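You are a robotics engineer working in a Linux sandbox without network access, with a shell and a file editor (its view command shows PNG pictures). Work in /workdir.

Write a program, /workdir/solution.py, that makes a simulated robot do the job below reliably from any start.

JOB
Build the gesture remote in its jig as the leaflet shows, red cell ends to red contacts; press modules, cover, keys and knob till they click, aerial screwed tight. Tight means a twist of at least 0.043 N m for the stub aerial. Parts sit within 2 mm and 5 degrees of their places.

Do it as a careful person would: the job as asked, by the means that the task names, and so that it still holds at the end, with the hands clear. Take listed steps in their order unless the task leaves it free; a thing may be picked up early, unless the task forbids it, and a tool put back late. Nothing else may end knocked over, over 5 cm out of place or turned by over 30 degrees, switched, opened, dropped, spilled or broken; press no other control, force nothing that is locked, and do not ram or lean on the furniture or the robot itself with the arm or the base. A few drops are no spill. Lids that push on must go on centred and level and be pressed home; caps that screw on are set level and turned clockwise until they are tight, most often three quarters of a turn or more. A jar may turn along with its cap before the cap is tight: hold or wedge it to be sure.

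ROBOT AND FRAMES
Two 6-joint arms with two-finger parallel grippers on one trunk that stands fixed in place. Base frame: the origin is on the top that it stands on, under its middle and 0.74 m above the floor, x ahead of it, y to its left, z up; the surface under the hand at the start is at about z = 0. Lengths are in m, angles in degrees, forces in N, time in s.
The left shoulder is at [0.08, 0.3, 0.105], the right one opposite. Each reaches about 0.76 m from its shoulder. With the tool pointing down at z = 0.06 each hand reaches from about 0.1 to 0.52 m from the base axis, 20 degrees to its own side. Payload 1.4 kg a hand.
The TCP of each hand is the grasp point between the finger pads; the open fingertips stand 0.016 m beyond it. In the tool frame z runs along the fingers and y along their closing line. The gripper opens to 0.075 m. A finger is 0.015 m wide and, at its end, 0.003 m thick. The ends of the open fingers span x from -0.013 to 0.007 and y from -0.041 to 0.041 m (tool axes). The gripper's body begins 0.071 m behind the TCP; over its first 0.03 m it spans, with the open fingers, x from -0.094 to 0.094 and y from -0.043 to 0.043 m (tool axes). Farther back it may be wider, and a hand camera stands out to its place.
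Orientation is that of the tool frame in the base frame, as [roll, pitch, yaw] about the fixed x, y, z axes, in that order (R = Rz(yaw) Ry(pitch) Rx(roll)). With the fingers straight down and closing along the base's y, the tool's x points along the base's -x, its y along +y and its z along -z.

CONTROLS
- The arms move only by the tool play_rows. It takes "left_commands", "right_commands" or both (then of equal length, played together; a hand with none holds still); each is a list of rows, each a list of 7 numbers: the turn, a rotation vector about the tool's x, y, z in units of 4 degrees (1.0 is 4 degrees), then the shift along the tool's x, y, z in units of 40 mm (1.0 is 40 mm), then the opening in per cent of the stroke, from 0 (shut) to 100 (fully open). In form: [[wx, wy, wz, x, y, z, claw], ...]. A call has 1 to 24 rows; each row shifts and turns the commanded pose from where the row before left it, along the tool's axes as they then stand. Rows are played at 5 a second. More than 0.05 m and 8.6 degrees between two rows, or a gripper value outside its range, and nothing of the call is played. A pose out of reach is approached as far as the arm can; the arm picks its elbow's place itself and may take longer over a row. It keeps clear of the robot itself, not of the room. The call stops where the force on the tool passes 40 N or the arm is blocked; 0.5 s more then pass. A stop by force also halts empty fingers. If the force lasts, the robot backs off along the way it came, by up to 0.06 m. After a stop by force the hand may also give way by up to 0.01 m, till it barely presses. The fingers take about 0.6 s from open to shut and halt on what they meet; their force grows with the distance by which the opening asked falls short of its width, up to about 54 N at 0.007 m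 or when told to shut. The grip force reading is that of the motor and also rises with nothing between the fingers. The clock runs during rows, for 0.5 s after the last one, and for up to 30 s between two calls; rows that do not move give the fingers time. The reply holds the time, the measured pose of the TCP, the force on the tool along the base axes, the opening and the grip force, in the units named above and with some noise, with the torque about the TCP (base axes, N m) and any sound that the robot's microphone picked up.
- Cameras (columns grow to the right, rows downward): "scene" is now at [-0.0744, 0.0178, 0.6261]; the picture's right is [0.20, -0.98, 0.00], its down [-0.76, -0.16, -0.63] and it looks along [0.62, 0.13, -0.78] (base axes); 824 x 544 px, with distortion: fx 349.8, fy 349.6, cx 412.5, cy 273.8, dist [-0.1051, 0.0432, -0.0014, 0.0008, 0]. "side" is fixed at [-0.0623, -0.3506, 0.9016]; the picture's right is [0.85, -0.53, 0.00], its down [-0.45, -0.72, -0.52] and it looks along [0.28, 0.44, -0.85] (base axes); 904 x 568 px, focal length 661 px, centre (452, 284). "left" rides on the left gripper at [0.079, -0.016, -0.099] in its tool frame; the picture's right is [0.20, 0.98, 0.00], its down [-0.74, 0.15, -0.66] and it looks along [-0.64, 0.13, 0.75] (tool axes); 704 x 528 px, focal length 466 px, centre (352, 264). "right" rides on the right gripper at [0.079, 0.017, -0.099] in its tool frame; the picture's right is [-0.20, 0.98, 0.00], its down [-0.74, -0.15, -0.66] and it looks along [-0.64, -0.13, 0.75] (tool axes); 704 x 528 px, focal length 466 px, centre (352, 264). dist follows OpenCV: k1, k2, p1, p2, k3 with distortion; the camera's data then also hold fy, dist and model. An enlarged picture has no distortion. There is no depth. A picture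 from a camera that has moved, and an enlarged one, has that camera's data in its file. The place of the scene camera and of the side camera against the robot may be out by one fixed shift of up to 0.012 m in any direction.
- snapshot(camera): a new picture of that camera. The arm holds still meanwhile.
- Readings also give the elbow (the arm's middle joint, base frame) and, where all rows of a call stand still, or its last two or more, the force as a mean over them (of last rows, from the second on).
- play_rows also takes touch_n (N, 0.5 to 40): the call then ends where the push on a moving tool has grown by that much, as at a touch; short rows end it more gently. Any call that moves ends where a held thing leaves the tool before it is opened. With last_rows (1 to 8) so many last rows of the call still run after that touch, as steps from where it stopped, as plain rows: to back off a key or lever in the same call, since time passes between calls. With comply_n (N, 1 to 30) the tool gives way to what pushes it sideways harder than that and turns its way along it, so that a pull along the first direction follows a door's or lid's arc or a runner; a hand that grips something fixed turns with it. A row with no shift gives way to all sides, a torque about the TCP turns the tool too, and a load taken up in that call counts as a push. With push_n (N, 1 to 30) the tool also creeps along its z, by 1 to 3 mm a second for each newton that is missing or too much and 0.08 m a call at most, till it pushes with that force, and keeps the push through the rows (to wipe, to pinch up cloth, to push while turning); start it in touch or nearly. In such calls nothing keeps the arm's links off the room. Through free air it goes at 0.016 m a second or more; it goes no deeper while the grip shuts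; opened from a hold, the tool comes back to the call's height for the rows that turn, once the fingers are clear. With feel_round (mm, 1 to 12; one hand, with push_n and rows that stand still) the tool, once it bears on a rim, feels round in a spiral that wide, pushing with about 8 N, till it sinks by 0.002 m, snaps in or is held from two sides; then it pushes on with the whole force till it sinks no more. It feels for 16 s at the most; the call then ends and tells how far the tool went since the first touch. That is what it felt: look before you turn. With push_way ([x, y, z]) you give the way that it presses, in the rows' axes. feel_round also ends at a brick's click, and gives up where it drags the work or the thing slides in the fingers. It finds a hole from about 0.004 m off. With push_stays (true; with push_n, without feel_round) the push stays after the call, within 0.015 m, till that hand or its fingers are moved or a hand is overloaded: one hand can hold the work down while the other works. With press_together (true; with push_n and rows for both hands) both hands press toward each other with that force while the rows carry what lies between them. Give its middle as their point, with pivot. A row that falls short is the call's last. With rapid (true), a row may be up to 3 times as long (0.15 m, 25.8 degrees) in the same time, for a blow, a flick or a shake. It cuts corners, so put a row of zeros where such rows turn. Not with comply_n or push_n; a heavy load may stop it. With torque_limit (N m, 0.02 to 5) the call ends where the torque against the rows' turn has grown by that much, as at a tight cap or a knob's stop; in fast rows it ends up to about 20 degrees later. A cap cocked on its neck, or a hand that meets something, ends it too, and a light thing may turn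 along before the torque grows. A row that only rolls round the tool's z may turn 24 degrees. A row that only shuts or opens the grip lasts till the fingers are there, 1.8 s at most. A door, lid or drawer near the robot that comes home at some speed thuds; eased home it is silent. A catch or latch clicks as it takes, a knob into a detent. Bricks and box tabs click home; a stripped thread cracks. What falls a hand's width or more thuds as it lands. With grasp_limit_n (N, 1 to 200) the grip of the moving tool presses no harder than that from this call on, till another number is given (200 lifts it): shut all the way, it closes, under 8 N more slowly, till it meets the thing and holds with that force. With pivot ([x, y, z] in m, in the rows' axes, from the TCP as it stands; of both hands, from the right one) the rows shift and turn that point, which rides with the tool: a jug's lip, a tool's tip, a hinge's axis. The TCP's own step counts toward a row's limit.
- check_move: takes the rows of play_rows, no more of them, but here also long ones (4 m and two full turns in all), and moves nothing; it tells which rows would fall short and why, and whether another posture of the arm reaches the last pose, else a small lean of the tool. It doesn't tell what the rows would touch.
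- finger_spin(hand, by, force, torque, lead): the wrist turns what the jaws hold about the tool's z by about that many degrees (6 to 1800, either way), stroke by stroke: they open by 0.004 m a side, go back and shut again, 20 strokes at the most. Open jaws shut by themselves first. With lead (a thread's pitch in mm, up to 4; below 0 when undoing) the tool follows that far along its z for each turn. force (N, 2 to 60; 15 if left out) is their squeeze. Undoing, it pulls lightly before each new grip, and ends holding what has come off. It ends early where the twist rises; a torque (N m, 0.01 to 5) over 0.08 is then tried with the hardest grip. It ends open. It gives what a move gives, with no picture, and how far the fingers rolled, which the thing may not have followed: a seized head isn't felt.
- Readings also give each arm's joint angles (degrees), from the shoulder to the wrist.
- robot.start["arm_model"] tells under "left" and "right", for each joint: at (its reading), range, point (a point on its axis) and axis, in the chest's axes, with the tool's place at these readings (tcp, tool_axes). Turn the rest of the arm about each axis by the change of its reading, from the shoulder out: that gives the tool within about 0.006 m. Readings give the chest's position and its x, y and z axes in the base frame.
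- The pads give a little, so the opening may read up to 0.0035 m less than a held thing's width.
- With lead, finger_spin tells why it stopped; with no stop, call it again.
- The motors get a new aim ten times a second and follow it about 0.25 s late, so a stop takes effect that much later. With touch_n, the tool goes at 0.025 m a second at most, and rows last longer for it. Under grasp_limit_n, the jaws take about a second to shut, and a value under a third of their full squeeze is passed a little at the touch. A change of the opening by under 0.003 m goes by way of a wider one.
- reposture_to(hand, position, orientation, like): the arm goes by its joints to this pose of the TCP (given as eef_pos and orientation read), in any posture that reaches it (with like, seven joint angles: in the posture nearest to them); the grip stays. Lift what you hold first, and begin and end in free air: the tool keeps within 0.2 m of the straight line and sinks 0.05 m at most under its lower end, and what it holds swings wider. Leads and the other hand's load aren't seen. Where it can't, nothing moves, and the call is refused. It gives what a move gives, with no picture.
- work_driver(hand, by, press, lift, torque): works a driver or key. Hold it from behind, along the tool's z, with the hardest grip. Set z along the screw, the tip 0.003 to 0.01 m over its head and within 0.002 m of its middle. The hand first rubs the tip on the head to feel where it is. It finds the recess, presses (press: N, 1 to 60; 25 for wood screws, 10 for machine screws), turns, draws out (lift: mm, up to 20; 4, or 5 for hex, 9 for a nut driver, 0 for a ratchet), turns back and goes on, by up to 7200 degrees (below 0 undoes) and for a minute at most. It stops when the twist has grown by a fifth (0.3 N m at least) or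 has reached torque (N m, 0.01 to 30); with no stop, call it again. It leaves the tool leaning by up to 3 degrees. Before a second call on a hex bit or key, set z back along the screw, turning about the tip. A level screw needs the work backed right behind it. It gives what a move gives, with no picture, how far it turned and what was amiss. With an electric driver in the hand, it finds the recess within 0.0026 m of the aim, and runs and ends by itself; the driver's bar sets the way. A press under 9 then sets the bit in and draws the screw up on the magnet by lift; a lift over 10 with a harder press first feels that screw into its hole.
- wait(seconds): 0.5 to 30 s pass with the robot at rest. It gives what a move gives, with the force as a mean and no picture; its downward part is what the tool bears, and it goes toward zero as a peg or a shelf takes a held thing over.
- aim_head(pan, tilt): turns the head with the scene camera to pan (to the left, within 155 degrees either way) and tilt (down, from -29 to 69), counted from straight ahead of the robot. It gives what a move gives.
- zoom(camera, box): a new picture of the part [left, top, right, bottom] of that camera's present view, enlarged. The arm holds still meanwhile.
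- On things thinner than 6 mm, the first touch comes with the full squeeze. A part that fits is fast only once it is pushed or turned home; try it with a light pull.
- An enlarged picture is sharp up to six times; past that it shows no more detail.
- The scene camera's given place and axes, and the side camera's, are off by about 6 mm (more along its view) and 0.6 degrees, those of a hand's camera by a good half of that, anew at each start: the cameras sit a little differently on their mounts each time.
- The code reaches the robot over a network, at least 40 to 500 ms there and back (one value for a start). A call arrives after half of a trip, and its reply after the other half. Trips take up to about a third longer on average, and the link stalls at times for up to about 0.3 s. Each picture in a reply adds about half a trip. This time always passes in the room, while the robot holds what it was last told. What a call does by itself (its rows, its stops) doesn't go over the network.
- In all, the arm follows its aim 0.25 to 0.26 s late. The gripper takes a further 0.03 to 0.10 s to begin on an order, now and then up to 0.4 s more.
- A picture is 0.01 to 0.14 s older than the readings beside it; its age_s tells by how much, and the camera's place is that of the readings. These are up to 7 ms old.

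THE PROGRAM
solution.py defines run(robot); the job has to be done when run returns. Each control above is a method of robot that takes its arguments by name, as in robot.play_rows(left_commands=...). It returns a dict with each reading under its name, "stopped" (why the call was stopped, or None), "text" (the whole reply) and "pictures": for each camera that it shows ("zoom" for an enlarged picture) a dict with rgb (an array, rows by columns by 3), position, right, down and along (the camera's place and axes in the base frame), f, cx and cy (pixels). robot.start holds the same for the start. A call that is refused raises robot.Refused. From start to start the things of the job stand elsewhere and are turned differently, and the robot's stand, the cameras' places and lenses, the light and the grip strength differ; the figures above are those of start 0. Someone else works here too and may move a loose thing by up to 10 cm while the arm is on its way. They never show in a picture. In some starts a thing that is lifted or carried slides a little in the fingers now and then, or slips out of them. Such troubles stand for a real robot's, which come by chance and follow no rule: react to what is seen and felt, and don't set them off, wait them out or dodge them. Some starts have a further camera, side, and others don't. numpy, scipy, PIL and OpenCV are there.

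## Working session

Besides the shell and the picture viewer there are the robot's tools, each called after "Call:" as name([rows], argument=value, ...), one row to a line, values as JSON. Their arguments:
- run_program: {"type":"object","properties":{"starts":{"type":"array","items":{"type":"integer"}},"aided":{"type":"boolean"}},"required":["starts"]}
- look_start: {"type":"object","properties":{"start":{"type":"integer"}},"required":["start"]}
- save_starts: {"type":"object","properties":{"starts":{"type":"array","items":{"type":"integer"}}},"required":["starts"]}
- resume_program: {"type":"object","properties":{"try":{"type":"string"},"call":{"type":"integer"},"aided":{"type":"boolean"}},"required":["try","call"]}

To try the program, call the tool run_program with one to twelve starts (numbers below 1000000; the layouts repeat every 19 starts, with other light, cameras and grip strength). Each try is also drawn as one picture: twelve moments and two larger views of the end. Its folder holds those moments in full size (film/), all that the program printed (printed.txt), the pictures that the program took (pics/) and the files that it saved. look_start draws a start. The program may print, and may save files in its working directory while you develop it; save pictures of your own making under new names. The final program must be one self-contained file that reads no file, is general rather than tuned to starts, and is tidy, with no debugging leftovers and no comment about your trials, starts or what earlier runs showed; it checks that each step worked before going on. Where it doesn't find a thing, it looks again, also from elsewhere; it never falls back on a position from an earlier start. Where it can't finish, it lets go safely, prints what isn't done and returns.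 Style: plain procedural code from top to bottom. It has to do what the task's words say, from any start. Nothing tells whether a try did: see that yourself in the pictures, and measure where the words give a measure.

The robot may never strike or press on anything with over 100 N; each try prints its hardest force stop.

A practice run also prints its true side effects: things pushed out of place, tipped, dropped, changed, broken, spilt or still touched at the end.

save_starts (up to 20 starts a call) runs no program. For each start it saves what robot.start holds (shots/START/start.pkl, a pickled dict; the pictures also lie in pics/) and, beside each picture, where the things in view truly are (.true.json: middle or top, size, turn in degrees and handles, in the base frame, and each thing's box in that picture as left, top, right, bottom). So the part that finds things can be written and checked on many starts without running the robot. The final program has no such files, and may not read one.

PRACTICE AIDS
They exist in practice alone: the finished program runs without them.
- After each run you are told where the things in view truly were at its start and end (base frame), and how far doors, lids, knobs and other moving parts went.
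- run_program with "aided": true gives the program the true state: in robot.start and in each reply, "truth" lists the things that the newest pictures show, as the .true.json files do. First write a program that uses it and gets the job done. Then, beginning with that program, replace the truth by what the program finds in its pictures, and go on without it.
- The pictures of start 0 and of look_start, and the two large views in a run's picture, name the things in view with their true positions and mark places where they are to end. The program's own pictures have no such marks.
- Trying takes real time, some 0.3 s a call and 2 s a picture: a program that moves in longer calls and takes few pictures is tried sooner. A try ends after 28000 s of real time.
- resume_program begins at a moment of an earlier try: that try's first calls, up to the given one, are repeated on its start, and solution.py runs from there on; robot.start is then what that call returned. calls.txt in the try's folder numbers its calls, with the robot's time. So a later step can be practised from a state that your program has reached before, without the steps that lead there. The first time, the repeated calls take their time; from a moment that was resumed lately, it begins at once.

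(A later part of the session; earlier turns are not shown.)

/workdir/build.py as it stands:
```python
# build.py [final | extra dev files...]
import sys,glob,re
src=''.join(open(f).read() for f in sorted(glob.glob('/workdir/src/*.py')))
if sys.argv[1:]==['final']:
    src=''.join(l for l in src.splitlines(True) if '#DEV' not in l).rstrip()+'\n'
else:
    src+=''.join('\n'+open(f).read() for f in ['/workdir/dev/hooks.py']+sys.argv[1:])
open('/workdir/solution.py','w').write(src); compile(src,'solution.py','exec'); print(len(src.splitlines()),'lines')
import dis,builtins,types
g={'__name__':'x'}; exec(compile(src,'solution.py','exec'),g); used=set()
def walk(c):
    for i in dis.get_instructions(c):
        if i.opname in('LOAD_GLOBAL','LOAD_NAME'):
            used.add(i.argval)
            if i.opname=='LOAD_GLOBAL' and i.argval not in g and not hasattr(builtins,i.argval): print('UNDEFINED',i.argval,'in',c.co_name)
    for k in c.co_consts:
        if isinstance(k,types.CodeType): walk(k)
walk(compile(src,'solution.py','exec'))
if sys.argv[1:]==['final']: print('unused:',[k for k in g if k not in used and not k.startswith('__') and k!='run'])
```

```bash
cd /workdir && diff -r src /tmp/src_041 && echo same; python build.py final; wc -l solution.py; grep -n -E "log\(|DEV|checkpoint|open\(|truth|TODO|class |pickle|import " solution.py; awk 'length>120' solution.py | wc -l; df -h . | tail -1
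```

```text
same
2472 lines
unused: []
2472 solution.py
6:import cv2
7:import numpy as np
8:from scipy.ndimage import gaussian_filter
9:from scipy.spatial.transform import Rotation
494:    steps = np.clip(np.log(np.maximum(rgb, 0) / DARKNESS + 1) / TINT_STEP + 0.5, 0, TINT_COUNT - 1).astype(int)
624:    tints = np.log(colour + DARKNESS)
653:    tints = np.log(profile + DARKNESS)
688:    tints = np.log(smooth_image(view, 0.5 + 0.6 * stride) + DARKNESS)
689:    expected = unit(np.nan_to_num(np.log((edges['after'] + DARKNESS) / (edges['before'] + DARKNESS))))[:, None]
1116:MAT_TINT = np.log([COLOURS['mat'][0] / COLOURS['mat'][1], 1, COLOURS['mat'][2] / COLOURS['mat'][1]])
1174:    return np.exp(MAT_TINT - np.median(np.log(bright / bright[:, 1:2]), 0)).astype(np.float32)
1182:    greenness = np.log((colours[:, 1] + 1) / (colours[:, 0] + 1))
1201:    greenness = np.log(plan[..., 1] / plan[..., 0])
1344:    fits = np.log(TINT_ODDS[expected, tint_index(seen * scales[:, None, None])] + 1e-5).sum(1)
1345:    view['gain'] = view['gain'] * scales[(gaussian_filter(fits, 2) - 10 * np.log(scales) ** 2).argmax()]
110
/dev/vda        252G  7.8G   74G  10% /
```

```bash
cd /workdir && sed -n 1,520p solution.py
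```

```text
"""Builds the gesture remote in its jig: cells, board, modules, cover, keys, knob and aerial.

Things are found by fitting their shapes to the pictures. The arms are calibrated on the tray, and every
grip and every placing is aimed with the hand's own camera and checked afterwards.
"""
import cv2
import numpy as np
from scipy.ndimage import gaussian_filter
from scipy.spatial.transform import Rotation

cv2.setNumThreads(1)


# ---------------------------------------------------------------- poses, singly or in stacks

MM = 0.001
AHEAD, ASIDE, UP = np.eye(3)


def unit(v):
    return v / (np.linalg.norm(v, axis=-1, keepdims=True) + 1e-12)


def cross_matrix(v):
    return np.cross(np.eye(3), np.asarray(v, float)[..., None, :])


def rotation(vector):
    angle = np.linalg.norm(vector, axis=-1)[..., None, None]
    K = cross_matrix(unit(np.asarray(vector, float)))
    return np.eye(3) + np.sin(angle) * K + (1 - np.cos(angle)) * (K @ K)


def rotation_vector(R):
    return Rotation.from_matrix(R).as_rotvec()


def turn(axis, degrees):
    return rotation(unit(np.asarray(axis, float)) * np.radians(degrees)[..., None])


def angle_between(a, b):
    cosine = np.sum(unit(np.asarray(a, float)) * unit(np.asarray(b, float)), -1)
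    return np.degrees(np.arccos(np.clip(cosine, -1, 1)))


def turn_between(a, b):
    """The shortest turn that takes direction a to direction b."""
    axis = np.cross(a, b)
    if np.linalg.norm(axis) < 1e-9:
        axis = np.cross(a, ASIDE if abs(a[1]) < 0.9 else AHEAD)
    return turn(axis, angle_between(a, b))


def heading(direction):
    return np.degrees(np.arctan2(direction[..., 1], direction[..., 0]))


def pose(position=(0, 0, 0), R=np.eye(3)):
    position = np.asarray(position, float)
    T = np.zeros(np.broadcast_shapes(position.shape[:-1], R.shape[:-2]) + (4, 4))
    T[..., :3, :3], T[..., :3, 3], T[..., 3, 3] = R, position, 1
    return T


def inverse(T):
    R = np.swapaxes(T[..., :3, :3], -1, -2)
    return pose(-(R @ T[..., :3, 3:])[..., 0], R)


def carry(T, points):
    return np.asarray(points) @ np.swapaxes(T[..., :3, :3], -1, -2) + (T[..., None, :3, 3] if T.ndim > 2 else T[:3, 3])


def shifted(T, shift):
    return pose(T[..., :3, 3] + shift, T[..., :3, :3])


def nudged(T, step, about=None):
    """T shifted by step[:3] and turned by step[3:] about a point, both in the outer frame's axes."""
    about = T[:3, 3] if about is None else about
    R = rotation(step[3:])
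    return pose(about + R @ (T[:3, 3] - about) + step[:3], R @ T[:3, :3])


def difference(A, B):
    """The step that takes pose B to pose A."""
    return np.concatenate([A[..., :3, 3] - B[..., :3, 3],
                           rotation_vector(A[..., :3, :3] @ np.swapaxes(B[..., :3, :3], -1, -2))], -1)


def apart(A, B):
    """How far two poses lie apart, in mm and in degrees."""
    step = difference(A, B)
    return np.linalg.norm(step[..., :3], axis=-1) / MM, np.degrees(np.linalg.norm(step[..., 3:], axis=-1))


def spread(shift, angle):
    """The weights of a guess at a pose that may be off by so many mm and degrees, along and about x, y and z."""
    return np.diag(np.r_[np.ones(3) * shift * MM, np.radians(np.ones(3) * angle)] ** -2.0)


def weights_from(weights, offset):
    """Weights that hold at a point, as seen from a pose from which that point lies at the offset."""
    lever = np.eye(6)
    lever[:3, 3:] = -cross_matrix(offset)
    return lever.T @ weights @ lever


def loosened(weights, slack):
    """The weights of a pose that is off by both of two errors."""
    return np.linalg.inv(np.linalg.inv(weights) + np.linalg.inv(slack))


# ---------------------------------------------------------------- shapes, built from convex solids given in mm

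def box(colour, x, y, z0, z1, wide, deep):
    ring = np.array([[-1, -1], [1, -1], [1, 1], [-1, 1]]) * [wide / 2, deep / 2] + [x, y]
    return colour, np.c_[ring, [z0] * 4], np.c_[ring, [z1] * 4]


def cone(colour, x, y, z0, z1, across, across_top=None, sides=16):
    a = (np.arange(sides) + 0.5) * 2 * np.pi / sides
    ring = np.c_[np.cos(a), np.sin(a)] / (1 + np.cos(np.pi / sides))
    return (colour, np.c_[ring * across + [x, y], [z0] * sides],
            np.c_[ring * (across_top or across) + [x, y], [z1] * sides])


def walls(colour, x, y, z0, z1, wide, deep, thick):
    return ([box(colour, x, y + s * (deep - thick) / 2, z0, z1, wide, thick) for s in (-1, 1)]
            + [box(colour, x + s * (wide - thick) / 2, y, z0, z1, thick, deep - 2 * thick) for s in (-1, 1)])


def set_at(T, solids):
    return [(colour, carry(T, low * MM) / MM, carry(T, high * MM) / MM) for colour, low, high in solids]


def make_shape(solids):
    """Corners, face planes and edges of a list of solids."""
    corners, planes, edges, faces, owner, first, rings = [], [], [], [], [], [], []
    for index, (_, low, high) in enumerate(solids):
        n, c0, f0 = len(low), len(corners), len(planes)
        points = np.vstack([low, high]) * MM
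        i, j = np.arange(n), (np.arange(n) + 1) % n
        normals = np.vstack([np.cross(points[j] - points[i] + points[n + j] - points[n + i], points[n + i] - points[i]),
                             np.cross(points[1] - points[0], points[2] - points[1]),
                             np.cross(points[n + 1] - points[n], points[n + 2] - points[n + 1])])
        anchors = np.vstack([points[:n], points[0], points[n]])
        normals = unit(normals * 1e6)
        normals *= np.sign(np.sum(normals * (anchors - points.mean(0)), 1))[:, None]
        corners += list(points)
        planes += list(np.c_[normals, np.sum(normals * anchors, 1)])
        edges += list(c0 + np.r_[np.c_[i, j], np.c_[n + i, n + j], np.c_[j, n + j]])
        faces += list(f0 + np.r_[np.c_[i, [n] * n], np.c_[i, [n + 1] * n], np.c_[i, j]])
        owner += [index] * (n + 2)
        first.append(f0)
        rings.append(slice(c0, c0 + 2 * n))
    corners = np.array(corners)
    return {'corners': corners, 'planes': np.array(planes), 'edges': np.array(edges), 'faces': np.array(faces),
            'owner': np.array(owner), 'first': np.array(first), 'rings': rings, 'colours': [s[0] for s in solids],
            'low': corners.min(0), 'high': corners.max(0), 'middle': (corners.min(0) + corners.max(0)) / 2,
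            'radius': np.linalg.norm(corners - (corners.min(0) + corners.max(0)) / 2, axis=1).max()}


def cast_rays(shape, T, origin, directions):
    """Distance at which each ray first meets the shape (inf if never), and the face that it meets."""
    planes, first = shape['planes'].astype(np.float32), shape['first']
    slope = planes[:, :3] @ (directions @ T[:3, :3]).T.astype(np.float32)
    slope[np.abs(slope) < 1e-9] = 1e-9
    reach = (planes[:, 3] - planes[:, :3] @ carry(inverse(T), origin).astype(np.float32))[:, None] / slope
    entering = np.where(slope < 0, reach, -np.inf)
    leaving = np.where(slope > 0, reach, np.inf)
    distance, face = np.full(len(directions), np.inf), np.zeros(len(directions), int)
    for a, b in zip(first, np.r_[first[1:], len(planes)]):
        near = entering[a:b].max(0)
        hit = (near < leaving[a:b].min(0)) & (near > 0) & (near < distance)
        distance[hit] = near[hit]
        face[hit] = a + entering[a:b, hit].argmax(0)
    return distance, face


# ---------------------------------------------------------------- the things of the job
# The remote's own frame has x to the right and y away, as in the leaflet, and begins under the tray's middle.

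COLOURS = {
    'mat': (92, 121, 105), 'wood': (168, 141, 108), 'rim': (135, 100, 62), 'jig': (174, 149, 110),
    'tray': (190, 188, 185), 'board': (26, 88, 44), 'cover': (52, 53, 58), 'black': (27, 26, 27),
    'finger': (50, 49, 46), 'grey': (115, 122, 122), 'brass': (110, 100, 25), 'white': (232, 230, 228),
    'red': (160, 32, 26), 'orange': (200, 92, 16), 'yellow': (212, 170, 14), 'green': (46, 128, 60),
    'blue': (38, 76, 158), 'purple': (98, 55, 149), 'any': (np.nan,) * 3,
}
MATT = ('mat', 'wood', 'rim', 'jig')
MAT_TOP = 18 * MM
TABLE_ENDS = (-680, 612)
CELL_ROWS = {28: 1, 0: -1, -28: 1}
PINS = [(-68, 36), (68, -20)]
KEYS = {'blue': (-8, -4), 'purple': (22, -4), 'yellow': (52, -4), 'green': (-8, -33), 'red': (22, -33), 'white': (52, -33)}
KNOB, STUD, BUZZER = (-60, -20), (69, 34), (-33, -20)
TRAY_FLOOR, TRAY_RIM, BOARD_SEAT, COVER_SEAT, COVER_HEIGHT = 3.4, 17.5, 18.9, 13.6, 26

TABLE = [box('wood', 0, 0, -60, -18, 2400, 2400)]
MAT = [box('mat', 0, 15, -0.05, 0, 680, 320), box('rim', 0, 15, -18, -0.05, 680, 320)]
PEGS = [box('jig', x, y + dy, 0, 4.5, 5.5, 3.5) for x in (-170, -130) for y in (-38, -74, -110) for dy in (-8.5, 8.5)]
RAILS = [box('jig', x, 90, 0, 10, 8, 70) for x in (-255, -175)]
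LEAFLET = [box('any', 0, 288 + rise / 3, -18, rise + 20, 2400, 200) for rise in range(-18, 260, 20)]
WALL = [box('any', TABLE_ENDS[0] - 200, 0, -18, 1000, 400, 2400)]
JIG = walls('jig', 0, 0, 0, 8.8, 184.7, 120.8, 7.2)
TRAY = [box('tray', 0, 0, 0, TRAY_FLOOR, 160.8, 96.8)] + walls('tray', 0, 0, 0, TRAY_RIM, 168, 104, 3.6)
TRAY_INSIDE = (
    [cone('tray', x, y, TRAY_FLOOR, BOARD_SEAT, 7, sides=12)
     for x, y in [(68, 36), (-68, -36), (40, 0), (-40, 0), (0, 42), (0, -42)]]
    + [cone('tray', x, y, z0, z1, across, sides=12)
       for x, y in PINS for z0, z1, across in [(TRAY_FLOOR, BOARD_SEAT, 10), (BOARD_SEAT, 25, 4.2)]]
    + [box('red' if end == red else 'black', 27 * end, y, TRAY_FLOOR, 14.7, 2.9, 16)
       for y, red in CELL_ROWS.items() for end in (-1, 1)]
    + [box('tray', x, y + dy, TRAY_FLOOR, 10.5, 6, 3.3) for y in CELL_ROWS for x in (-20, 20) for dy in (-8.85, 8.85)]
    + [box('red', 11 * red, y, TRAY_FLOOR, TRAY_FLOOR + 0.1, *size)
       for y, red in CELL_ROWS.items() for size in [(6.4, 1.2), (1.2, 6.4)]])
STEMS = ([cone('grey', x, y, 21, 27, 4.4, sides=12) for x, y in KEYS.values()]
         + [cone('any', *KNOB, 21, 29, 5.8, sides=12), cone('brass', *STUD, 21, 29, 4.8, sides=12)])
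BOARD = ([box('board', 0, 0, 0, 1.6, 152, 88)] + [cone('any', x, y, 1.6, 1.65, 5.1, sides=12) for x, y in PINS]
         + [solid for x, y in KEYS.values()
            for solid in (box('black', x, y, 1.6, 11, 12, 12), cone('grey', x, y, 11, 21, 8, sides=12))]
         + [box('any', *KNOB, 1.6, 9.6, 14, 14), cone('any', *KNOB, 9.6, 21, 8.2, sides=12),
            cone('any', *STUD, 1.6, 21, 8, sides=12), box('black', *BUZZER, 1.6, 7.4, 6, 6)]
         + [box('black', x, y, 1.6, 7.4, wide, 3.6) for x, y, wide in [(-45, 30, 12), (0, 28, 30), (43, 30, 16)]]
         + [box('black', -48, 4, 1.6, 3, 14, 9), box('black', -28, 6, 1.6, 3, 7, 5)] + STEMS)
COVER = ([box('cover', 0, 0, 0, COVER_HEIGHT, 168, 104)] + walls('cover', 0, 28, COVER_HEIGHT, 36, 60, 36, 3)
         + [cone('any', x, y, COVER_HEIGHT, COVER_HEIGHT + 0.05, 10) for x, y in list(KEYS.values()) + [KNOB, STUD]]
         + [box('any', 0, 28, COVER_HEIGHT, COVER_HEIGHT + 0.05, 46, 22)])
CELL = set_at(pose(R=turn(ASIDE, 90)), [cone(colour, 0, 0, *sizes, sides=24) for colour, *sizes in [
    ('any', -24.9, -24.8, 10.6), ('black', -24.8, 9.7, 13.95), ('red', 9.7, 23, 13.95), ('any', 23, 23.1, 10.6), ('any', 23.1, 25.1, 5)]])
AERIAL = [cone('brass', 0, 0, 0, 9, 12.8, sides=24), cone('black', 0, 0, 9, 32, 13, sides=24),
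          cone('black', 0, 0, 32, 78, 13, 9.1, sides=24), cone('black', 0, 0, 78, 81, 9.1, 6.3, sides=24)]
BUZZER_BODY = (walls('black', 0, 0, 0, 7, 12.7, 12.7, 2)
               + [cone('black', 0, 0, 7, 14.4, 16, sides=24), cone('grey', 0, 0, 14.4, 14.45, 3)])


def module_body(colour, plate, socket, body, top, chip_colour, chip):
    return (walls('black', 0, 0, 0, 7.2, *socket, 2) + [box(colour, 0, 0, 7.2, 8.4, *plate), box(colour, 0, 0, 8.4, top, *body),
                                                        box(chip_colour, 0, 0, top, top + chip[2], *chip[:2])])


def cap_body(colour, across, shoulder, top, across_top):
    return [cone('any', 0, 0, -0.05, 0, 7), cone(colour, 0, 0, 0, shoulder, across, sides=32),
            cone(colour, 0, 0, shoulder, top, across, across_top, sides=32)]


def finger_solids(opening):
    """Both fingers in the tool frame, from rings of z, least x, most x, inner y and outer y."""
    rings = [(15.5, -4, 7, 0, 2), (6, -12.8, 6.9, -0.1, 4.2), (-10, -27, 7.1, 0.5, 6.4), (-35, -48.8, 7.6, 2, 16),
             (-57.5, -74, 8, 3, 25.3)]
    solids = []
    for side in (-1, 1):
        outlines = [np.array([[x, side * (opening / MM / 2 + y), z] for x, y in [(x1, y0), (x0, y0), (x0, y1), (x1, y1)]])
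                    for z, x0, x1, y0, y1 in rings]
        solids += [('finger', upper, lower) for lower, upper in zip(outlines, outlines[1:])]
    return solids


PALM = [box('finger', -38, 0, -85, -57, 94, 130)]
FINGERTIP = 15.5 * MM


CLICKING = ('module', 'cover', 'key', 'knob')


def grips_across(centre, closing, width, depths, slides=((0, 0, 0),), pitches=range(-180, 180, 10), cost=0.0, fitting=True):
    """Ways to grip a part, in its frame and in mm: the fingertips reach past the centre by one of the depths."""
    closing = unit(np.array(closing, float))
    down = -UP if abs(closing[2]) < 0.5 else AHEAD
    grips = []
    for y in (closing, -closing):
        for pitch in pitches:
            z = turn(y, pitch) @ down
            R = np.c_[np.cross(y, z), y, z]
            for depth in depths:
                for slide in slides:
                    grips.append((pose((np.add(centre, slide) + depth * z) * MM - FINGERTIP * z, R), width * MM,
                                  cost + 0.15 * (max(depths) - depth) + 0.04 * np.linalg.norm(slide), fitting))
    return grips


def turns_about(axis, count):
    return pose(R=turn(axis, np.arange(count) * 360 / count))


def tipped(about, degrees):
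    """Which way is up, in a part's frame, when it lies tipped about that axis of its own."""
    return [turn(about, d) @ UP for d in degrees]


def make_part(name, kind, solids, place, turns, grips, rests, entry, colour, leans=()):
    """A part: its place in the remote, the turns that leave it the same, its ways to lie, and its depth of entry in mm."""
    frames, widths, costs, fitting = [np.array(column) for column in zip(*grips)]
    return {'name': name, 'kind': kind, 'solids': solids, 'shape': make_shape(solids), 'place': place, 'turns': turns,
            'grips': frames, 'widths': widths, 'costs': costs, 'fitting': fitting, 'rests': np.array(rests),
            'lies': list(rests) + list(leans), 'entry': entry * MM, 'colour': colour, 'T': None, 'fast': False, 'done': False,
            'tries': 0, 'shunned': []}


def place_at(x, y, z, facing=0):
    return pose(np.array([x, y, z]) * MM, turn(UP, facing))


def make_cap(name, kind, colour, spot, across, shoulder, top, across_top, seat):
    grips = (grips_across((0, 0, top / 2), ASIDE, across, (2, 3.5, 5), [(0, 0, 0), (0, 0, 2)])
             + grips_across((0, 0, top / 2), UP, top, (2, 5), pitches=[0], cost=1, fitting=False))
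    return make_part(name, kind, cap_body(colour, across, shoulder, top, across_top), place_at(*spot, seat),
                     turns_about(UP, 24), grips, tipped(ASIDE, (0, 90, 180)), 8, colour)


def make_module(name, colour, spot, plate, leans, *body):
    grips = (grips_across((0, 0, 8), ASIDE, plate[1], (2.5, 4, 5.5), [(0, 0, 0), (-4, 0, 0), (4, 0, 0)])
             + grips_across((0, 0, 8), AHEAD, plate[0], (2.5, 4, 5.5), [(0, 0, 0), (0, -3, 0), (0, 3, 0)], cost=0.3)
             + grips_across((0, 0, 8), ASIDE, plate[1], (1.5, 4), np.outer([-1, 1], AHEAD) * plate[0] / 3, cost=1, fitting=False)
             + grips_across((0, 0, 8), AHEAD, plate[0], (1.5, 4), np.outer([-1, 1], ASIDE) * plate[1] / 3, cost=1, fitting=False)
             + grips_across((0, 0, 6.5), UP, 13, (2, 5), pitches=range(0, 360, 90), cost=2, fitting=False))
    rests = tipped(AHEAD, (0, 180) + leans[0]) + tipped(ASIDE, leans[1])
    return make_part(name, 'module', module_body(colour, plate, *body), place_at(*spot, BOARD_SEAT + 1.6),
                     turns_about(UP, 2), grips, rests, 6, colour, tipped(AHEAD, [19]))


def make_parts():
    """The parts in the leaflet's order."""
    some_pitch = range(-30, 31, 10)
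    cell_grips = (grips_across((0, 0, 0), ASIDE, 14, (1.5, 3, 4.5), [(x, 0, 0) for x in (0, -5, 5, -10, 10, -14.5, 14.5)],
                               range(-90, 91, 10))
                  + grips_across((0, 0, 0), AHEAD, 50, (2, 4.5), pitches=[0], cost=2, fitting=False))
    board_grips = (grips_across((22, -18.5, 7.5), ASIDE, 41, [2.5], [(0, 0, 0), (-30, 0, 0)], some_pitch, 0.3)
                   + grips_across((7, -4, 7.5), AHEAD, 42, [2.5], [(0, 0, 0), (0, -29, 0)], some_pitch))
    cover_grips = (grips_across((0, 28, 31.5), ASIDE, 36, [2.5], [(0, 0, 0), (-18, 0, 0), (18, 0, 0)], some_pitch)
                   + grips_across((0, 22, 31.5), AHEAD, 60, [2.5], pitches=some_pitch, cost=0.3))
    buzzer_grips = ([grip for a in range(0, 90, 15) for grip in
                     grips_across((0, 0, 10), turn(UP, a) @ AHEAD, 16, (2, 3.5, 5), [(0, 0, 0), (0, 0, -1.5)])]
                    + grips_across((0, 0, 7), UP, 14.4, (2, 5), pitches=[0], cost=1, fitting=False))
    aerial_grips = (grips_across((0, 0, 24), ASIDE, 13, [8], pitches=(0, -10, -20))
                    + grips_across((0, 0, 28), ASIDE, 13, (2.5, 4), cost=0.5, fitting=False)
                    + grips_across((0, 0, 40), ASIDE, 12.5, (-1, 2.5), cost=1, fitting=False))
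    return ([make_part('cell', 'cell', CELL, place_at(0, y, TRAY_FLOOR + 7, 90 - 90 * red), turns_about(AHEAD, 24), cell_grips,
                       tipped(ASIDE, (0, 90, -90)), 12, 'red', tipped(ASIDE, (-48, -24, 24, 48))) for y, red in CELL_ROWS.items()]
            + [make_part('board', 'board', BOARD, place_at(0, 0, BOARD_SEAT), turns_about(UP, 1), board_grips, [UP], 7, 'board'),
               make_module('screen module', 'blue', (0, 28), (50, 28), ((39, 110), (46, 100)),
                           (36, 10), (48, 24), 13.6, 'black', (42.8, 19, 0.2)),
               make_module('tilt module', 'purple', (-45, 30), (22, 18), ((64, 90), (73, 90)),
                           (17.6, 11), (22, 18), 11.7, 'black', (7.5, 7, 1.2)),
               make_module('radio module', 'red', (43, 30), (26, 18), ((61, 102), (78, 102)),
                           (23, 10), (24, 16), 13.1, 'any', (15.8, 10.6, 0.4)),
               make_part('buzzer', 'module', BUZZER_BODY, place_at(*BUZZER, BOARD_SEAT + 1.6), turns_about(UP, 4), buzzer_grips,
                         tipped(ASIDE, (0, 80, 180)), 6, 'black'),
               make_part('cover', 'cover', COVER, place_at(0, 0, COVER_SEAT), turns_about(UP, 1), cover_grips, [UP], 4, 'black',
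                         tipped(AHEAD, (-13, 13)) + tipped(ASIDE, (-11, 11)))]
            + [make_cap(colour + ' key', 'key', colour, spot, 16, 11, 12.3, 13.7, 40) for colour, spot in KEYS.items()]
            + [make_cap('knob', 'knob', 'orange', KNOB, 24, 14.7, 16.2, 21, 40),
               make_part('aerial', 'aerial', AERIAL, place_at(*STUD, 40), turns_about(UP, 24), aerial_grips,
                         tipped(ASIDE, (0, 91)), 8, 'black')])


# ---------------------------------------------------------------- the arms and their errors
# Joint angles here: swing, shoulder, elbow, wrist, sideways tilt and roll, counted alike for both arms.

JOINT_RANGES = np.radians([[-135, 135], [-85, 115], [18, 172], [-87, 87], [-85, 85], [-118, 118]])
JOINT_PLAY = np.radians([0.08, 0.3, 0.22, 0.45, 0.42, 0.45])
# The errors of an arm: joint offsets, shift and turn of its foot, shift and turn of its tool, sag of two joints.
ERROR_SIZES = np.r_[np.radians([2.5] * 6), [12 * MM, 12 * MM, 4 * MM], np.radians([0.6] * 3), [1.2 * MM] * 3, np.radians([0.3] * 3),
                    np.radians([2, 0.5])]


def reading(reply, side):
    return pose(reply[side + '_eef_pos'], Rotation.from_euler('xyz', reply[side + '_orientation'], degrees=True).as_matrix())


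def camera_pose(picture):
    return pose(picture['position'], Rotation.from_matrix(np.c_[picture['right'], picture['down'], picture['along']]).as_matrix())


def make_arm(start, side):
    model = start['arm_model'][side]
    foot, shoulder, _, elbow, wrist, tilt, roll = np.array(model['point']) + start['chest position']
    roll_axis = unit(np.array(model['axis'][6]))
    centre = roll + roll_axis * ((tilt - roll) @ roll_axis)
    return {'side': side, 'outward': np.sign(foot[1]), 'foot': foot * [1, 1, 0],
            'shoulder': (np.linalg.norm((shoulder - foot)[:2]), shoulder[2]),
            'links': np.linalg.norm([elbow - shoulder, wrist - elbow, centre - wrist], axis=1),
            'bend': np.radians(angle_between(elbow - shoulder, wrist - elbow) - model['at'][3]),
            'tcp': np.array(model['tool_axes']) @ (np.array(model['tcp']) + start['chest position'] - centre),
            'camera': inverse(reading(start, side)) @ camera_pose(start['pictures'][side]), 'mount': np.eye(4),
            'errors': np.zeros(len(ERROR_SIZES)), 'sightings': [], 'fix': np.eye(4), 'parked': None,
            'read': reading(start, side), 'opening': start[side + '_grip_width'], 'claw': 100.0, 'held': None}


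def arm_points(arm, q):
    """Shoulder, elbow, wrist and wrist centre."""
    slants = np.cumsum(q[..., 1:4], -1) + [0, arm['bend'], 0]
    steps = np.stack([np.sin(slants), np.cos(slants)], -1) * arm['links'][:, None]
    out, up = np.moveaxis(np.cumsum(np.insert(steps, 0, arm['shoulder'], -2), -2), -1, 0)
    return np.stack([out * np.cos(q[..., :1]), out * np.sin(q[..., :1]), up], -1) + arm['foot']


def forward(arm, q):
    degrees = np.degrees(q)
    R = (turn(UP, degrees[..., 0]) @ turn(ASIDE, degrees[..., 1:4].sum(-1)) @ turn(AHEAD, degrees[..., 4])
         @ turn(UP, degrees[..., 5]))
    return pose(arm_points(arm, q)[..., 3, :] + R @ arm['tcp'], R)


def joints_for(arm, T):
    """The joint angles for a tool pose; NaN where it is too far."""
    centre = T[..., :3, 3] - T[..., :3, :3] @ arm['tcp'] - arm['foot']
    swing = np.arctan2(centre[..., 1], centre[..., 0])
    cos, sin = np.cos(swing)[..., None], np.sin(swing)[..., None]
    out_row, side_row = cos * T[..., 0, :3] + sin * T[..., 1, :3], cos * T[..., 1, :3] - sin * T[..., 0, :3]
    slant = np.arctan2(out_row[..., 2], T[..., 2, 2]) % (2 * np.pi)
    upper, fore, last = arm['links']
    out = np.hypot(centre[..., 0], centre[..., 1]) - arm['shoulder'][0] - last * np.sin(slant)
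    up = centre[..., 2] - arm['shoulder'][1] - last * np.cos(slant)
    with np.errstate(invalid='ignore'):
        crook = np.arccos((out ** 2 + up ** 2 - upper ** 2 - fore ** 2) / (2 * upper * fore))
    shoulder = np.arctan2(out, up) - np.arctan2(fore * np.sin(crook), upper + fore * np.cos(crook))
    elbow = crook - arm['bend']
    return np.stack([swing, shoulder, elbow, slant - shoulder - elbow, -np.arcsin(np.clip(side_row[..., 2], -1, 1)),
                     np.arctan2(side_row[..., 0], side_row[..., 1])], -1)


def error_parts(arm, errors, q):
    """The joints' errors at these angles, and the errors of foot and tool as poses."""
    offsets = np.broadcast_to(errors[:6], q.shape).copy()
    offsets[..., 1] += errors[18] * (0.5 * np.sin(q[..., 1]) - 0.2)
    offsets[..., 3] += errors[19] * np.sin(q[..., 1:4].sum(-1))
    return offsets, nudged(np.eye(4), errors[6:12], arm['foot']), nudged(np.eye(4), errors[12:18])


def true_pose(arm, q, errors=None):
    offsets, foot, tool = error_parts(arm, arm['errors'] if errors is None else errors, q)
    return foot @ forward(arm, q + offsets) @ tool


def joints_to_reach(arm, T):
    """The joint angles to ask for, so that the tool truly gets to T."""
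    _, foot, tool = error_parts(arm, arm['errors'], np.zeros(6))
    q = joints_for(arm, inverse(foot) @ T @ inverse(tool))
    return q - error_parts(arm, arm['errors'], q - arm['errors'][:6])[0]


def joint_room(q):
    """Degrees left to the nearest end of a joint's range."""
    return np.nan_to_num(np.degrees(np.minimum(q - JOINT_RANGES[:, 0], JOINT_RANGES[:, 1] - q).min(-1)), nan=-99.0)


def hand_pose(arm):
    """Where the tool truly is: by the arm's calibration, and by what its camera last saw here."""
    return arm['fix'] @ true_pose(arm, joints_for(arm, arm['read']))


def calibrate(arm):
    """Fit the arm's errors to its sightings: the joint angles, the camera's true pose and the weights of that."""
    q, cameras, weights = [np.array(column) for column in zip(*arm['sightings'])]
    seen = cameras @ inverse(arm['mount'] @ arm['camera'])
    roots = np.swapaxes(np.linalg.cholesky(weights), 1, 2)

    def misfit(errors):
        return (roots @ difference(true_pose(arm, q, errors), seen)[..., None])[..., 0]

    for _ in range(4):
        now = misfit(arm['errors'])
        slopes = np.stack([(misfit(arm['errors'] + step) - now) * 1e3 for step in np.diag(ERROR_SIZES) / 1e3], -1)
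        trust = 1 / np.sqrt(1 + np.sum(now ** 2, 1, keepdims=True) / 30)
        slopes, now = (slopes * trust[..., None]).reshape(-1, len(ERROR_SIZES)), (now * trust).ravel()
        arm['errors'] = arm['errors'] - ERROR_SIZES * np.linalg.solve(
            slopes.T @ slopes + np.eye(len(ERROR_SIZES)), slopes.T @ now + arm['errors'] / ERROR_SIZES)


def tool_pose(position, facing, pitch=0.0, lean=0.0):
    """The tool with its camera facing that heading, and the fingers pitched that way and leant sideways."""
    return pose(position, turn(UP, facing) @ turn(ASIDE, 180 - np.asarray(pitch, float)) @ turn(AHEAD, lean))


# ---------------------------------------------------------------- colours in light and shade

PALETTE = list(COLOURS)
PALETTE_RGB = np.array(list(COLOURS.values()), np.float32)
PART_COLOURS = ('red', 'orange', 'yellow', 'green', 'blue', 'purple', 'white', 'black', 'board', 'brass')
LOOKS_LIKE = {'cover': 'black', 'finger': 'black', 'tray': 'white', 'jig': 'wood', 'rim': 'wood', 'grey': 'any'}
DARKNESS, TINT_STEP, TINT_COUNT = 14.0, 0.065, 50
SHADE = np.array([0.09, 0.06, 0.02])


def lighting(direct, depth=1.0):
    """How bright red, green and blue look with that share of the direct light; what is left in shade is brownish."""
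    return (direct + (1 - direct) * SHADE[0] * (SHADE / SHADE[0]) ** depth) ** (1 / 2.2)


def tint_index(rgb):
    steps = np.clip(np.log(np.maximum(rgb, 0) / DARKNESS + 1) / TINT_STEP + 0.5, 0, TINT_COUNT - 1).astype(int)
    return steps @ [TINT_COUNT ** 2, TINT_COUNT, 1]


def tint_tables(count=60000):
    """For each colour and each tint in a picture: how often the colour shows as that tint, and how well the two suit."""
    chance = np.random.default_rng(0)
    direct = np.where(chance.random((count, 1)) < 0.45, 1.0, chance.random((count, 1)) ** 3)
    dimming = chance.normal(0, 0.15, (count, 1)) - chance.exponential(0.18, (count, 1)) * (1 - direct)
    light = lighting(direct, chance.uniform(0.3, 1.9, (count, 1))) * np.exp(dimming)
    sheen = chance.exponential(1, (count, 1)) ** 1.5
    cast, grain = np.exp(chance.normal(0, 0.025, (count, 3))), chance.normal(0, 1.2, (count, 3))
    often, suits = [], []
    for name, colour in zip(PALETTE[:-1], PALETTE_RGB):
        gloss = 7 if name in MATT else 32
        seen = np.minimum((colour ** 2.2 + sheen * gloss ** 2.2) ** (1 / 2.2) * light, 300) * cast + grain
        counts = np.bincount(tint_index(seen), minlength=TINT_COUNT ** 3).reshape([TINT_COUNT] * 3).astype(np.float32) / count
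        often.append(gaussian_filter(counts, 0.6).ravel() + 0.05 * gaussian_filter(counts, 2.0).ravel())
        suits.append(1 - 1 / (1 + gaussian_filter(counts, 1.4).ravel() / 1e-5))
    return np.array(often + [0 * often[0] + 2e-6]), np.array(suits + [0 * suits[0] + 0.9])


TINT_ODDS, TINT_SUITS = tint_tables()


def colour_shares(image, favoured=()):
    """For each pixel, how likely it is to show the ground and each of the parts' colours."""
```

```bash
cd /workdir && awk '{ if (length>m) m=length } END {print m}' solution.py; grep -n -E '#' solution.py | cut -c1-170; grep -n -i -E "trial|earlier run|start [0-9]|layout|debug|practice" solution.py; grep -n "print(" solution.py | cut -c1-170; python -m pyflakes solution.py 2>&1 | head; rm -rf runs/*/pics
```

```text
140
14:# ---------------------------------------------------------------- poses, singly or in stacks
115:# ---------------------------------------------------------------- shapes, built from convex solids given in mm
182:# ---------------------------------------------------------------- the things of the job
183:# The remote's own frame has x to the right and y away, as in the leaflet, and begins under the tray's middle.
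359:# ---------------------------------------------------------------- the arms and their errors
360:# Joint angles here: swing, shoulder, elbow, wrist, sideways tilt and roll, counted alike for both arms.
364:# The errors of an arm: joint offsets, shift and turn of its foot, shift and turn of its tool, sag of two joints.
478:# ---------------------------------------------------------------- colours in light and shade
528:# ---------------------------------------------------------------- pictures, and fitting shapes to their edges
744:# ---------------------------------------------------------------- what stands in the hands' way
926:# ---------------------------------------------------------------- moving
1114:# ---------------------------------------------------------------- cameras, and where they truly are
1329:# ---------------------------------------------------------------- finding the parts
1674:# ---------------------------------------------------------------- choosing grips
1907:# ---------------------------------------------------------------- taking, carrying and setting down
2085:# ---------------------------------------------------------------- fitting parts, and checking them
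2365:# ---------------------------------------------------------------- the job
694:        trial = nudged(T, np.r_[0, 0, 0, UP * np.radians(twist)], carry(T, shape['middle']))
695:        pixels = project(view, carry(trial, edges['points']))
703:            best = (score.max(), nudged(trial, np.r_[0, 0, 0, rotation_vector(swing)], view['T'][:3, 3]))
1021:    trials = joints_for(arm, pose(spots, turn(across, -np.arange(0, 62, 2.0)[:, None]) @ T[:, :3, :3]))
1022:    fits = joint_room(trials) >= np.minimum(joint_room(q) - 0.01, 1.0)
1023:    return np.where(fits.any(0)[:, None], trials[fits.argmax(0), np.arange(len(q))], q)
1294:    trials = np.stack(np.meshgrid(swivel + np.arange(-60, 61, 20), np.arange(-20, 61, 10), [0, lean],
1296:    T = tool_pose(target, heading(target - arm['foot']) + trials[:, 0], trials[:, 1], trials[:, 2])
1297:    T = shifted(T, -trials[:, 3:] * (T[:, :3, :3] @ unit(np.array([-0.45, 0, 1]))) - 0.045 * T[:, :3, 0])
1303:    cost = np.where(clear, np.sum(((trials - wish) / [30, 15, 15, 0.05]) ** 2, 1), np.inf)
1501:    window, trials, chosen = pixel_window(pixel, cell, 16), [], []
1510:            trials.append((score * (1.15 if index == 0 else 1), index, R, pixel + (np.array(at) - slack) * cell))
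1511:    trials.sort(key=lambda trial: -trial[0])
1512:    for score, index, R, middle in trials:
1514:        if score > max(0.75 * trials[0][0], 0) and len(chosen) < 6 and len(alike) < 2 and all(
1699:    trials = T @ pose(R=turn(axis, np.arange(360.0)))
1700:    return trials[trials[:, 2, 2 if part['kind'] == 'cell' else 0].argmax()] if abs(T[2, :3] @ axis) < 0.9 else T
2446:            print('Trying again: %s.' % trouble)
2460:            print('While clearing away: %s.' % trouble)
2469:        print('Stopped: %s.' % trouble)
2472:    print('Not fitted: %s.' % ', '.join(left) if left else 'The remote is built.')
python3.13: No module named pyflakes
```

```bash
cd /workdir && sed -n '2200,2472p' solution.py
```

```text
        if push_home(job, arm, T):
            return
        lift(job, arm, (clear + 3 - miss(arm, T)[2]) * MM)
    raise RuntimeError('the %s did not go in' % part['name'])


def fit_at_place(job, view, part):
    """Measure a part that should sit in its place. Gives how far it is off in the picture, in mm at its worst corner."""
    shape, goal = part['shape'], goal_of(job, part)
    others, size, fits = bench_things(job) + loose_things(job, part), view['f'] / 0.15 * MM, []
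    for rise, dip in [(0, 0), (0.5, 0), (1, 0)] + [(0.3, 8), (0.47, 13), (0.47, -13)] * (part['kind'] == 'cell'):
        guess = nudged(goal, np.r_[rise * part['entry'] * UP, -np.radians(dip) * goal[:3, 1]])
        T = coarse_align(view, shape, guess, others, int(3 * size)) if rise else guess
        weights = weights_from(spread([1.5, 1.5, 0.5 + rise], [3 + 5 * rise, 3 + 5 * rise, 3]), guess[:3, :3] @ shape['middle'])
        T, share, _ = fit_edges([view], shape, T, others, guess, weights, [max(2, int(r * size)) for r in (1.8, 1.0, 0.5, 0.4)])
        fits.append((share * (0.92 if rise else 1) + 0.5 * agreement(job, view, part, T)[1], share, T))
    _, share, T = max(fits, key=lambda fit: fit[0])
    part['T'], alike = T, T @ fine_turns(part)
    moved = carry(alike[apart(alike, goal)[1].argmin()], shape['corners']) - carry(goal, shape['corners'])
    off = np.linalg.norm(np.cross(moved, unit(goal[:3, 3] - view['T'][:3, 3])), axis=1).max() / MM
    return off if share > 0.25 else np.inf


def look_at_place(job, arm, part):
    shape, part['T'] = part['shape'], goal_of(job, part)
    view = look_at_remote(job, arm)
    if shape['radius'] < 0.05:
        view = take_view(job, arm['side'], carry(part['T'], shape['middle']), 0.03 + 1.6 * shape['radius'])
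    off = fit_at_place(job, view, part)
    return off


def point_at(job, arm, part, spot):
    """Shut the fingers and bring them over a spot, given in mm in the frame of a part's place. Gives the tool's pose at it."""
    R = hand_pose(arm)[:3, :3]
    T = pose(carry(goal_of(job, part), np.array(spot) * MM) - R @ [1.5 * MM, 0, FINGERTIP], R)
    arm['claw'] = 0.0
    play(job, arm, [], 3)
    settle(job, arm, above(arm, T, 0.022), 1.5, 2)
    return T


def draw_back(job, arm):
    set_opening(arm, 0.004)
    lift(job, arm, 0.02)
    set_opening(arm, 0.04)
    lift(job, arm, 0.012)


def press(job, arm, part, spot):
    """Press on a part's top with the shut fingertips, till it clicks.

    A cover that rides on the tray's rim is also drawn toward its place and toward its high side, which frees it.
    """
    is_cover = part['kind'] == 'cover'
    T = point_at(job, arm, part, [*spot, COVER_HEIGHT if is_cover else part['shape']['high'][2] / MM])
    way = unit((goal_of(job, part)[:3, 3] - part['T'][:3, 3] - 0.06 * part['T'][:3, 2]) * [1, 1, 0])
    sink(job, arm, T, (17, 13, 9, 5), 1.0)
    glide(job, arm, shifted(hand_pose(arm), -miss(arm, T)[2] * MM * UP), 1, 0.003)
    for force, drag in [(10, 0)] + [(6, 6)] * is_cover + [(15, 0), (20, 0), (24, 0)]:
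        if not part['fast']:
            push(job, arm, force, drag * MM * way)
    draw_back(job, arm)


def tip_in(job, arm, part):
    """Nudge the raised end of a cell off its contact, so that it drops into the cradle."""
    end = np.sign(part['T'][2, 0])
    T = point_at(job, arm, part, (40 * end, 0, 11))
    if sink(job, arm, T, (16, 10, 5, 1.5, 0), 1.0):
        glide(job, arm, shifted(T, -14 * MM * end * goal_of(job, part)[:3, 0]), stride=0.003)
    draw_back(job, arm)
    settle(job, arm, shifted(hand_pose(arm), -25 * MM * end * goal_of(job, part)[:3, 0]), 3, 1)


def swivel(job, arm, T, first, last):
    """Turn the hand clockwise about the stud, from and to so many degrees past the pose T. Gives the twist at the end."""
    stud = carry(job['bench'], np.r_[STUD, 0] * MM)
    angles = np.linspace(first, last, int(abs(last - first) / 7) + 2)[1:]
    poses = [nudged(T, -np.r_[SCREW_PITCH * angle / 360 * UP, np.radians(angle) * UP], stud) for angle in angles]
    play(job, arm, rows_through(arm, [command_for(arm, P) for P in poses]), 2)
    return arm['twist']


def gap_under(job, arm, part):
    """How far the aerial's foot stands above its seat, in mm."""
    look_at_remote(job, arm)
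    goal = goal_of(job, part)
    view = take_view(job, arm['side'], carry(goal, 0.012 * UP), 0.025)
    reaches = [max(2, int(reach * view['f'] / 0.15 * MM)) for reach in (2.5, 1.0, 0.5, 0.4)]
    T, share, _ = fit_edges([view], part['shape'], shifted(goal, 1.5 * MM * UP), bench_things(job), goal,
                            spread([0.5, 0.5, 3], 1), reaches)
    return difference(T, goal)[2] / MM


def screw_on(job, arm, part):
    """Turn the aerial stroke by stroke till it is down and tight, and let go of it.

    The grip is so light that it slips before the thread can strip. The twist counts beyond what the open hand reads.
    """
    part['T'], arm['held'], start, twists, idle = goal_of(job, part), None, hand_pose(arm), [0.0], []
    for _ in range(1600 // STROKE):
        arm['claw'] = 0.0
        play(job, arm, [], 3, grasp_limit_n=SCREW_GRIP)
        gripped, T = arm['opening'] > 0.6 * arm['held width'], hand_pose(arm)
        twists.append(np.mean([swivel(job, arm, T, first, first + STROKE / 3) for first in np.arange(3) * STROKE / 3]))
        set_opening(arm, arm['held width'] + 0.012)
        play(job, arm, [], 2)
        swivel(job, arm, start, STROKE, -6)
        idle.append(swivel(job, arm, start, -6, 0))
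        settle(job, arm, start, 0.8, 2)
        part['fast'] = min(twists[-2:]) - np.median(idle) > TIGHT_TWIST and gap_under(job, arm, part) < 1.5
        if part['fast'] or not gripped:
            break
    let_go(job, arm, 0.02, 0.075)


def check_part(job, arm, part):
    """Look whether a part sits in its place, pressing or nudging it home if it is nearly there; mark it as done if it does."""
    kind, off = part['kind'], look_at_place(job, arm, part)
    for spot in COVER_PRESSES if kind == 'cover' else [(0, 0)] if kind in CLICKING else []:
        if not part['fast'] and off < part['entry'] / MM + 3:
            press(job, arm, part, spot)
            off = look_at_place(job, arm, part)
    for _ in range(2 * (kind == 'cell')):
        if SEATED_WITHIN[kind] < off < 14 and abs(part['T'][2, 0]) > 0.08:
            tip_in(job, arm, part)
            off = look_at_place(job, arm, part)
    part['done'] = off < SEATED_WITHIN[kind] and (part['fast'] or kind in ('cell', 'board'))
    update_bench(job)
    return off


def fit_part(job, arm, like):
    """Set the held part in its place, make it fast, let go and check it."""
    part = arm['held']
    enter(job, arm, like)
    if part['kind'] == 'aerial':
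        screw_on(job, arm, part)
    else:
        part['T'], gap = goal_of(job, part), widest_gap(job, part, hand_pose(arm), arm['held width'], (5, 4, 3, 2.5, 2))
        let_go(job, arm, gap)
    check_part(job, arm, part)


def look_over(job, part):
    """Give a part that lies about in its place another look and another press or turn. False if it must come out again."""
    mm, degrees = apart(part['T'] @ fine_turns(part), goal_of(job, part))
    if not np.any((mm < part['entry'] / MM + 2) & (degrees < 15)):
        return False
    costs, goals = fittings(job, part)
    a, g = np.unravel_index((costs + part['costs']).argmin(), costs.shape)
    arm, tool = job['arms'][a], goals[a, g] @ part['grips'][g]
    take_turn(job, arm)
    set_opening(arm, part['widths'][g] + 0.014)
    travel(job, arm, above(arm, tool, 0.07 if part['kind'] == 'aerial' else 0.04))
    if check_part(job, arm, part) < SEATED_WITHIN['aerial'] and part['kind'] == 'aerial':
        arm['held width'] = part['widths'][g]
        sink(job, arm, tool, (55, 40, 25, 12, 5, 2), 0.8)
        screw_on(job, arm, part)
        check_part(job, arm, part)
        return True
    return part['done']


# ---------------------------------------------------------------- the job

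MOST_TRIES, MOST_STEPS = 12, 100


def make_job(robot):
    start, parts = robot.start, make_parts()
    job = {'robot': robot, 'arms': [make_arm(start, side) for side in ('left', 'right')], 'parts': parts, 'at work': parts[0],
           'stirred': False,
           'eyes': {name: {'picture': picture, 'gain': None, 'fix': np.eye(4)} for name, picture in start['pictures'].items()}}
    update_bench(job)
    return job


def get_ready(job):
    """Find the jig, swing the arms aside, find the parts and calibrate the arms."""
    for pan in (None, 0, 25, -25):
        if pan is not None:
            aim_head(job, pan)
        if find_bench(job):
            break
    else:
        raise RuntimeError('the jig was not found')
    mark_out(job)
    for arm in job['arms']:
        q = joints_for(arm, arm['read'])
        raised = lifted(arm, q[None], 0.2, np.array([0.02]))[0]
        way = np.vstack([np.linspace(q, raised, 6), np.linspace(raised, joints_for(arm, rest_pose(arm, arm['rest'])), 24)])
        play(job, arm, rows_through(arm, thinned(forward(arm, way))))
        arm['parked'] = arm['rest']
    aim_head(job, heading(job['bench'][:3, 3]) / 2)
    find_bench(job)
    survey(job, job['parts'])
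    for arm in job['arms']:
        calibrate_arm(job, arm)


def handle(job, part):
    """Take a part once: to its place, or to where it can be gripped better."""
    put_back(job)
    job['at work'] = part
    if part['T'] is None:
        seek(job, part)
    if look_over(job, part):
        return
    job['stirred'] |= bool(in_remote(job, part))
    plan = pick_up(job, part)
    tool = plan['to'] @ part['grips'][plan['grip']]
    if plan['home']:
        stirred, job['stirred'] = job['stirred'], True
        fit_part(job, plan['arm'], tool)
        job['stirred'] = stirred or not part['done']
    else:
        set_down(job, plan['arm'], tool, lowest(part, plan['to']))


def next_part(job):
    """The part to work on, in the leaflet's order, or None. After a mishap in the remote, what lies free in it is checked again."""
    left = [part for part in job['parts'] if not part['done']]
    if job['stirred'] and not any(in_remote(job, part) or part is arm['held'] for part in left for arm in job['arms']):
        job['stirred'] = False
        for part in lying_free(job):
            part['done'], part['T'] = False, goal_of(job, part)
        update_bench(job)
        return next_part(job)
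    return min((part for part in left if part['kind'] == left[0]['kind']), default=None,
               key=lambda part: (part['tries'] // 3, not in_remote(job, part)))


def build(job):
    """Work through the leaflet's steps; one that cannot be finished ends the work."""
    for _ in range(MOST_STEPS):
        part = next_part(job)
        if part is None:
            return
        if part['tries'] >= MOST_TRIES:
            raise RuntimeError('gave up on the %s' % part['name'])
        part['tries'] += 1
        try:
            handle(job, part)
        except (RuntimeError, ValueError, job['robot'].Refused) as trouble:
            print('Trying again: %s.' % trouble)
        part['tries'] *= not part['done']


def clear_away(job):
    """Leave both hands empty and clear of the work."""
    for _ in range(3):
        try:
            put_back(job)
            for arm in job['arms']:
                if 'rest' in arm:
                    park(job, arm)
            return
        except (RuntimeError, ValueError, job['robot'].Refused) as trouble:
            print('While clearing away: %s.' % trouble)


def run(robot):
    job = make_job(robot)
    try:
        get_ready(job)
        build(job)
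    except (RuntimeError, ValueError, robot.Refused) as trouble:
        print('Stopped: %s.' % trouble)
    clear_away(job)
    left = [part['name'] for part in job['parts'] if not part['done']]
    print('Not fitted: %s.' % ', '.join(left) if left else 'The remote is built.')
```

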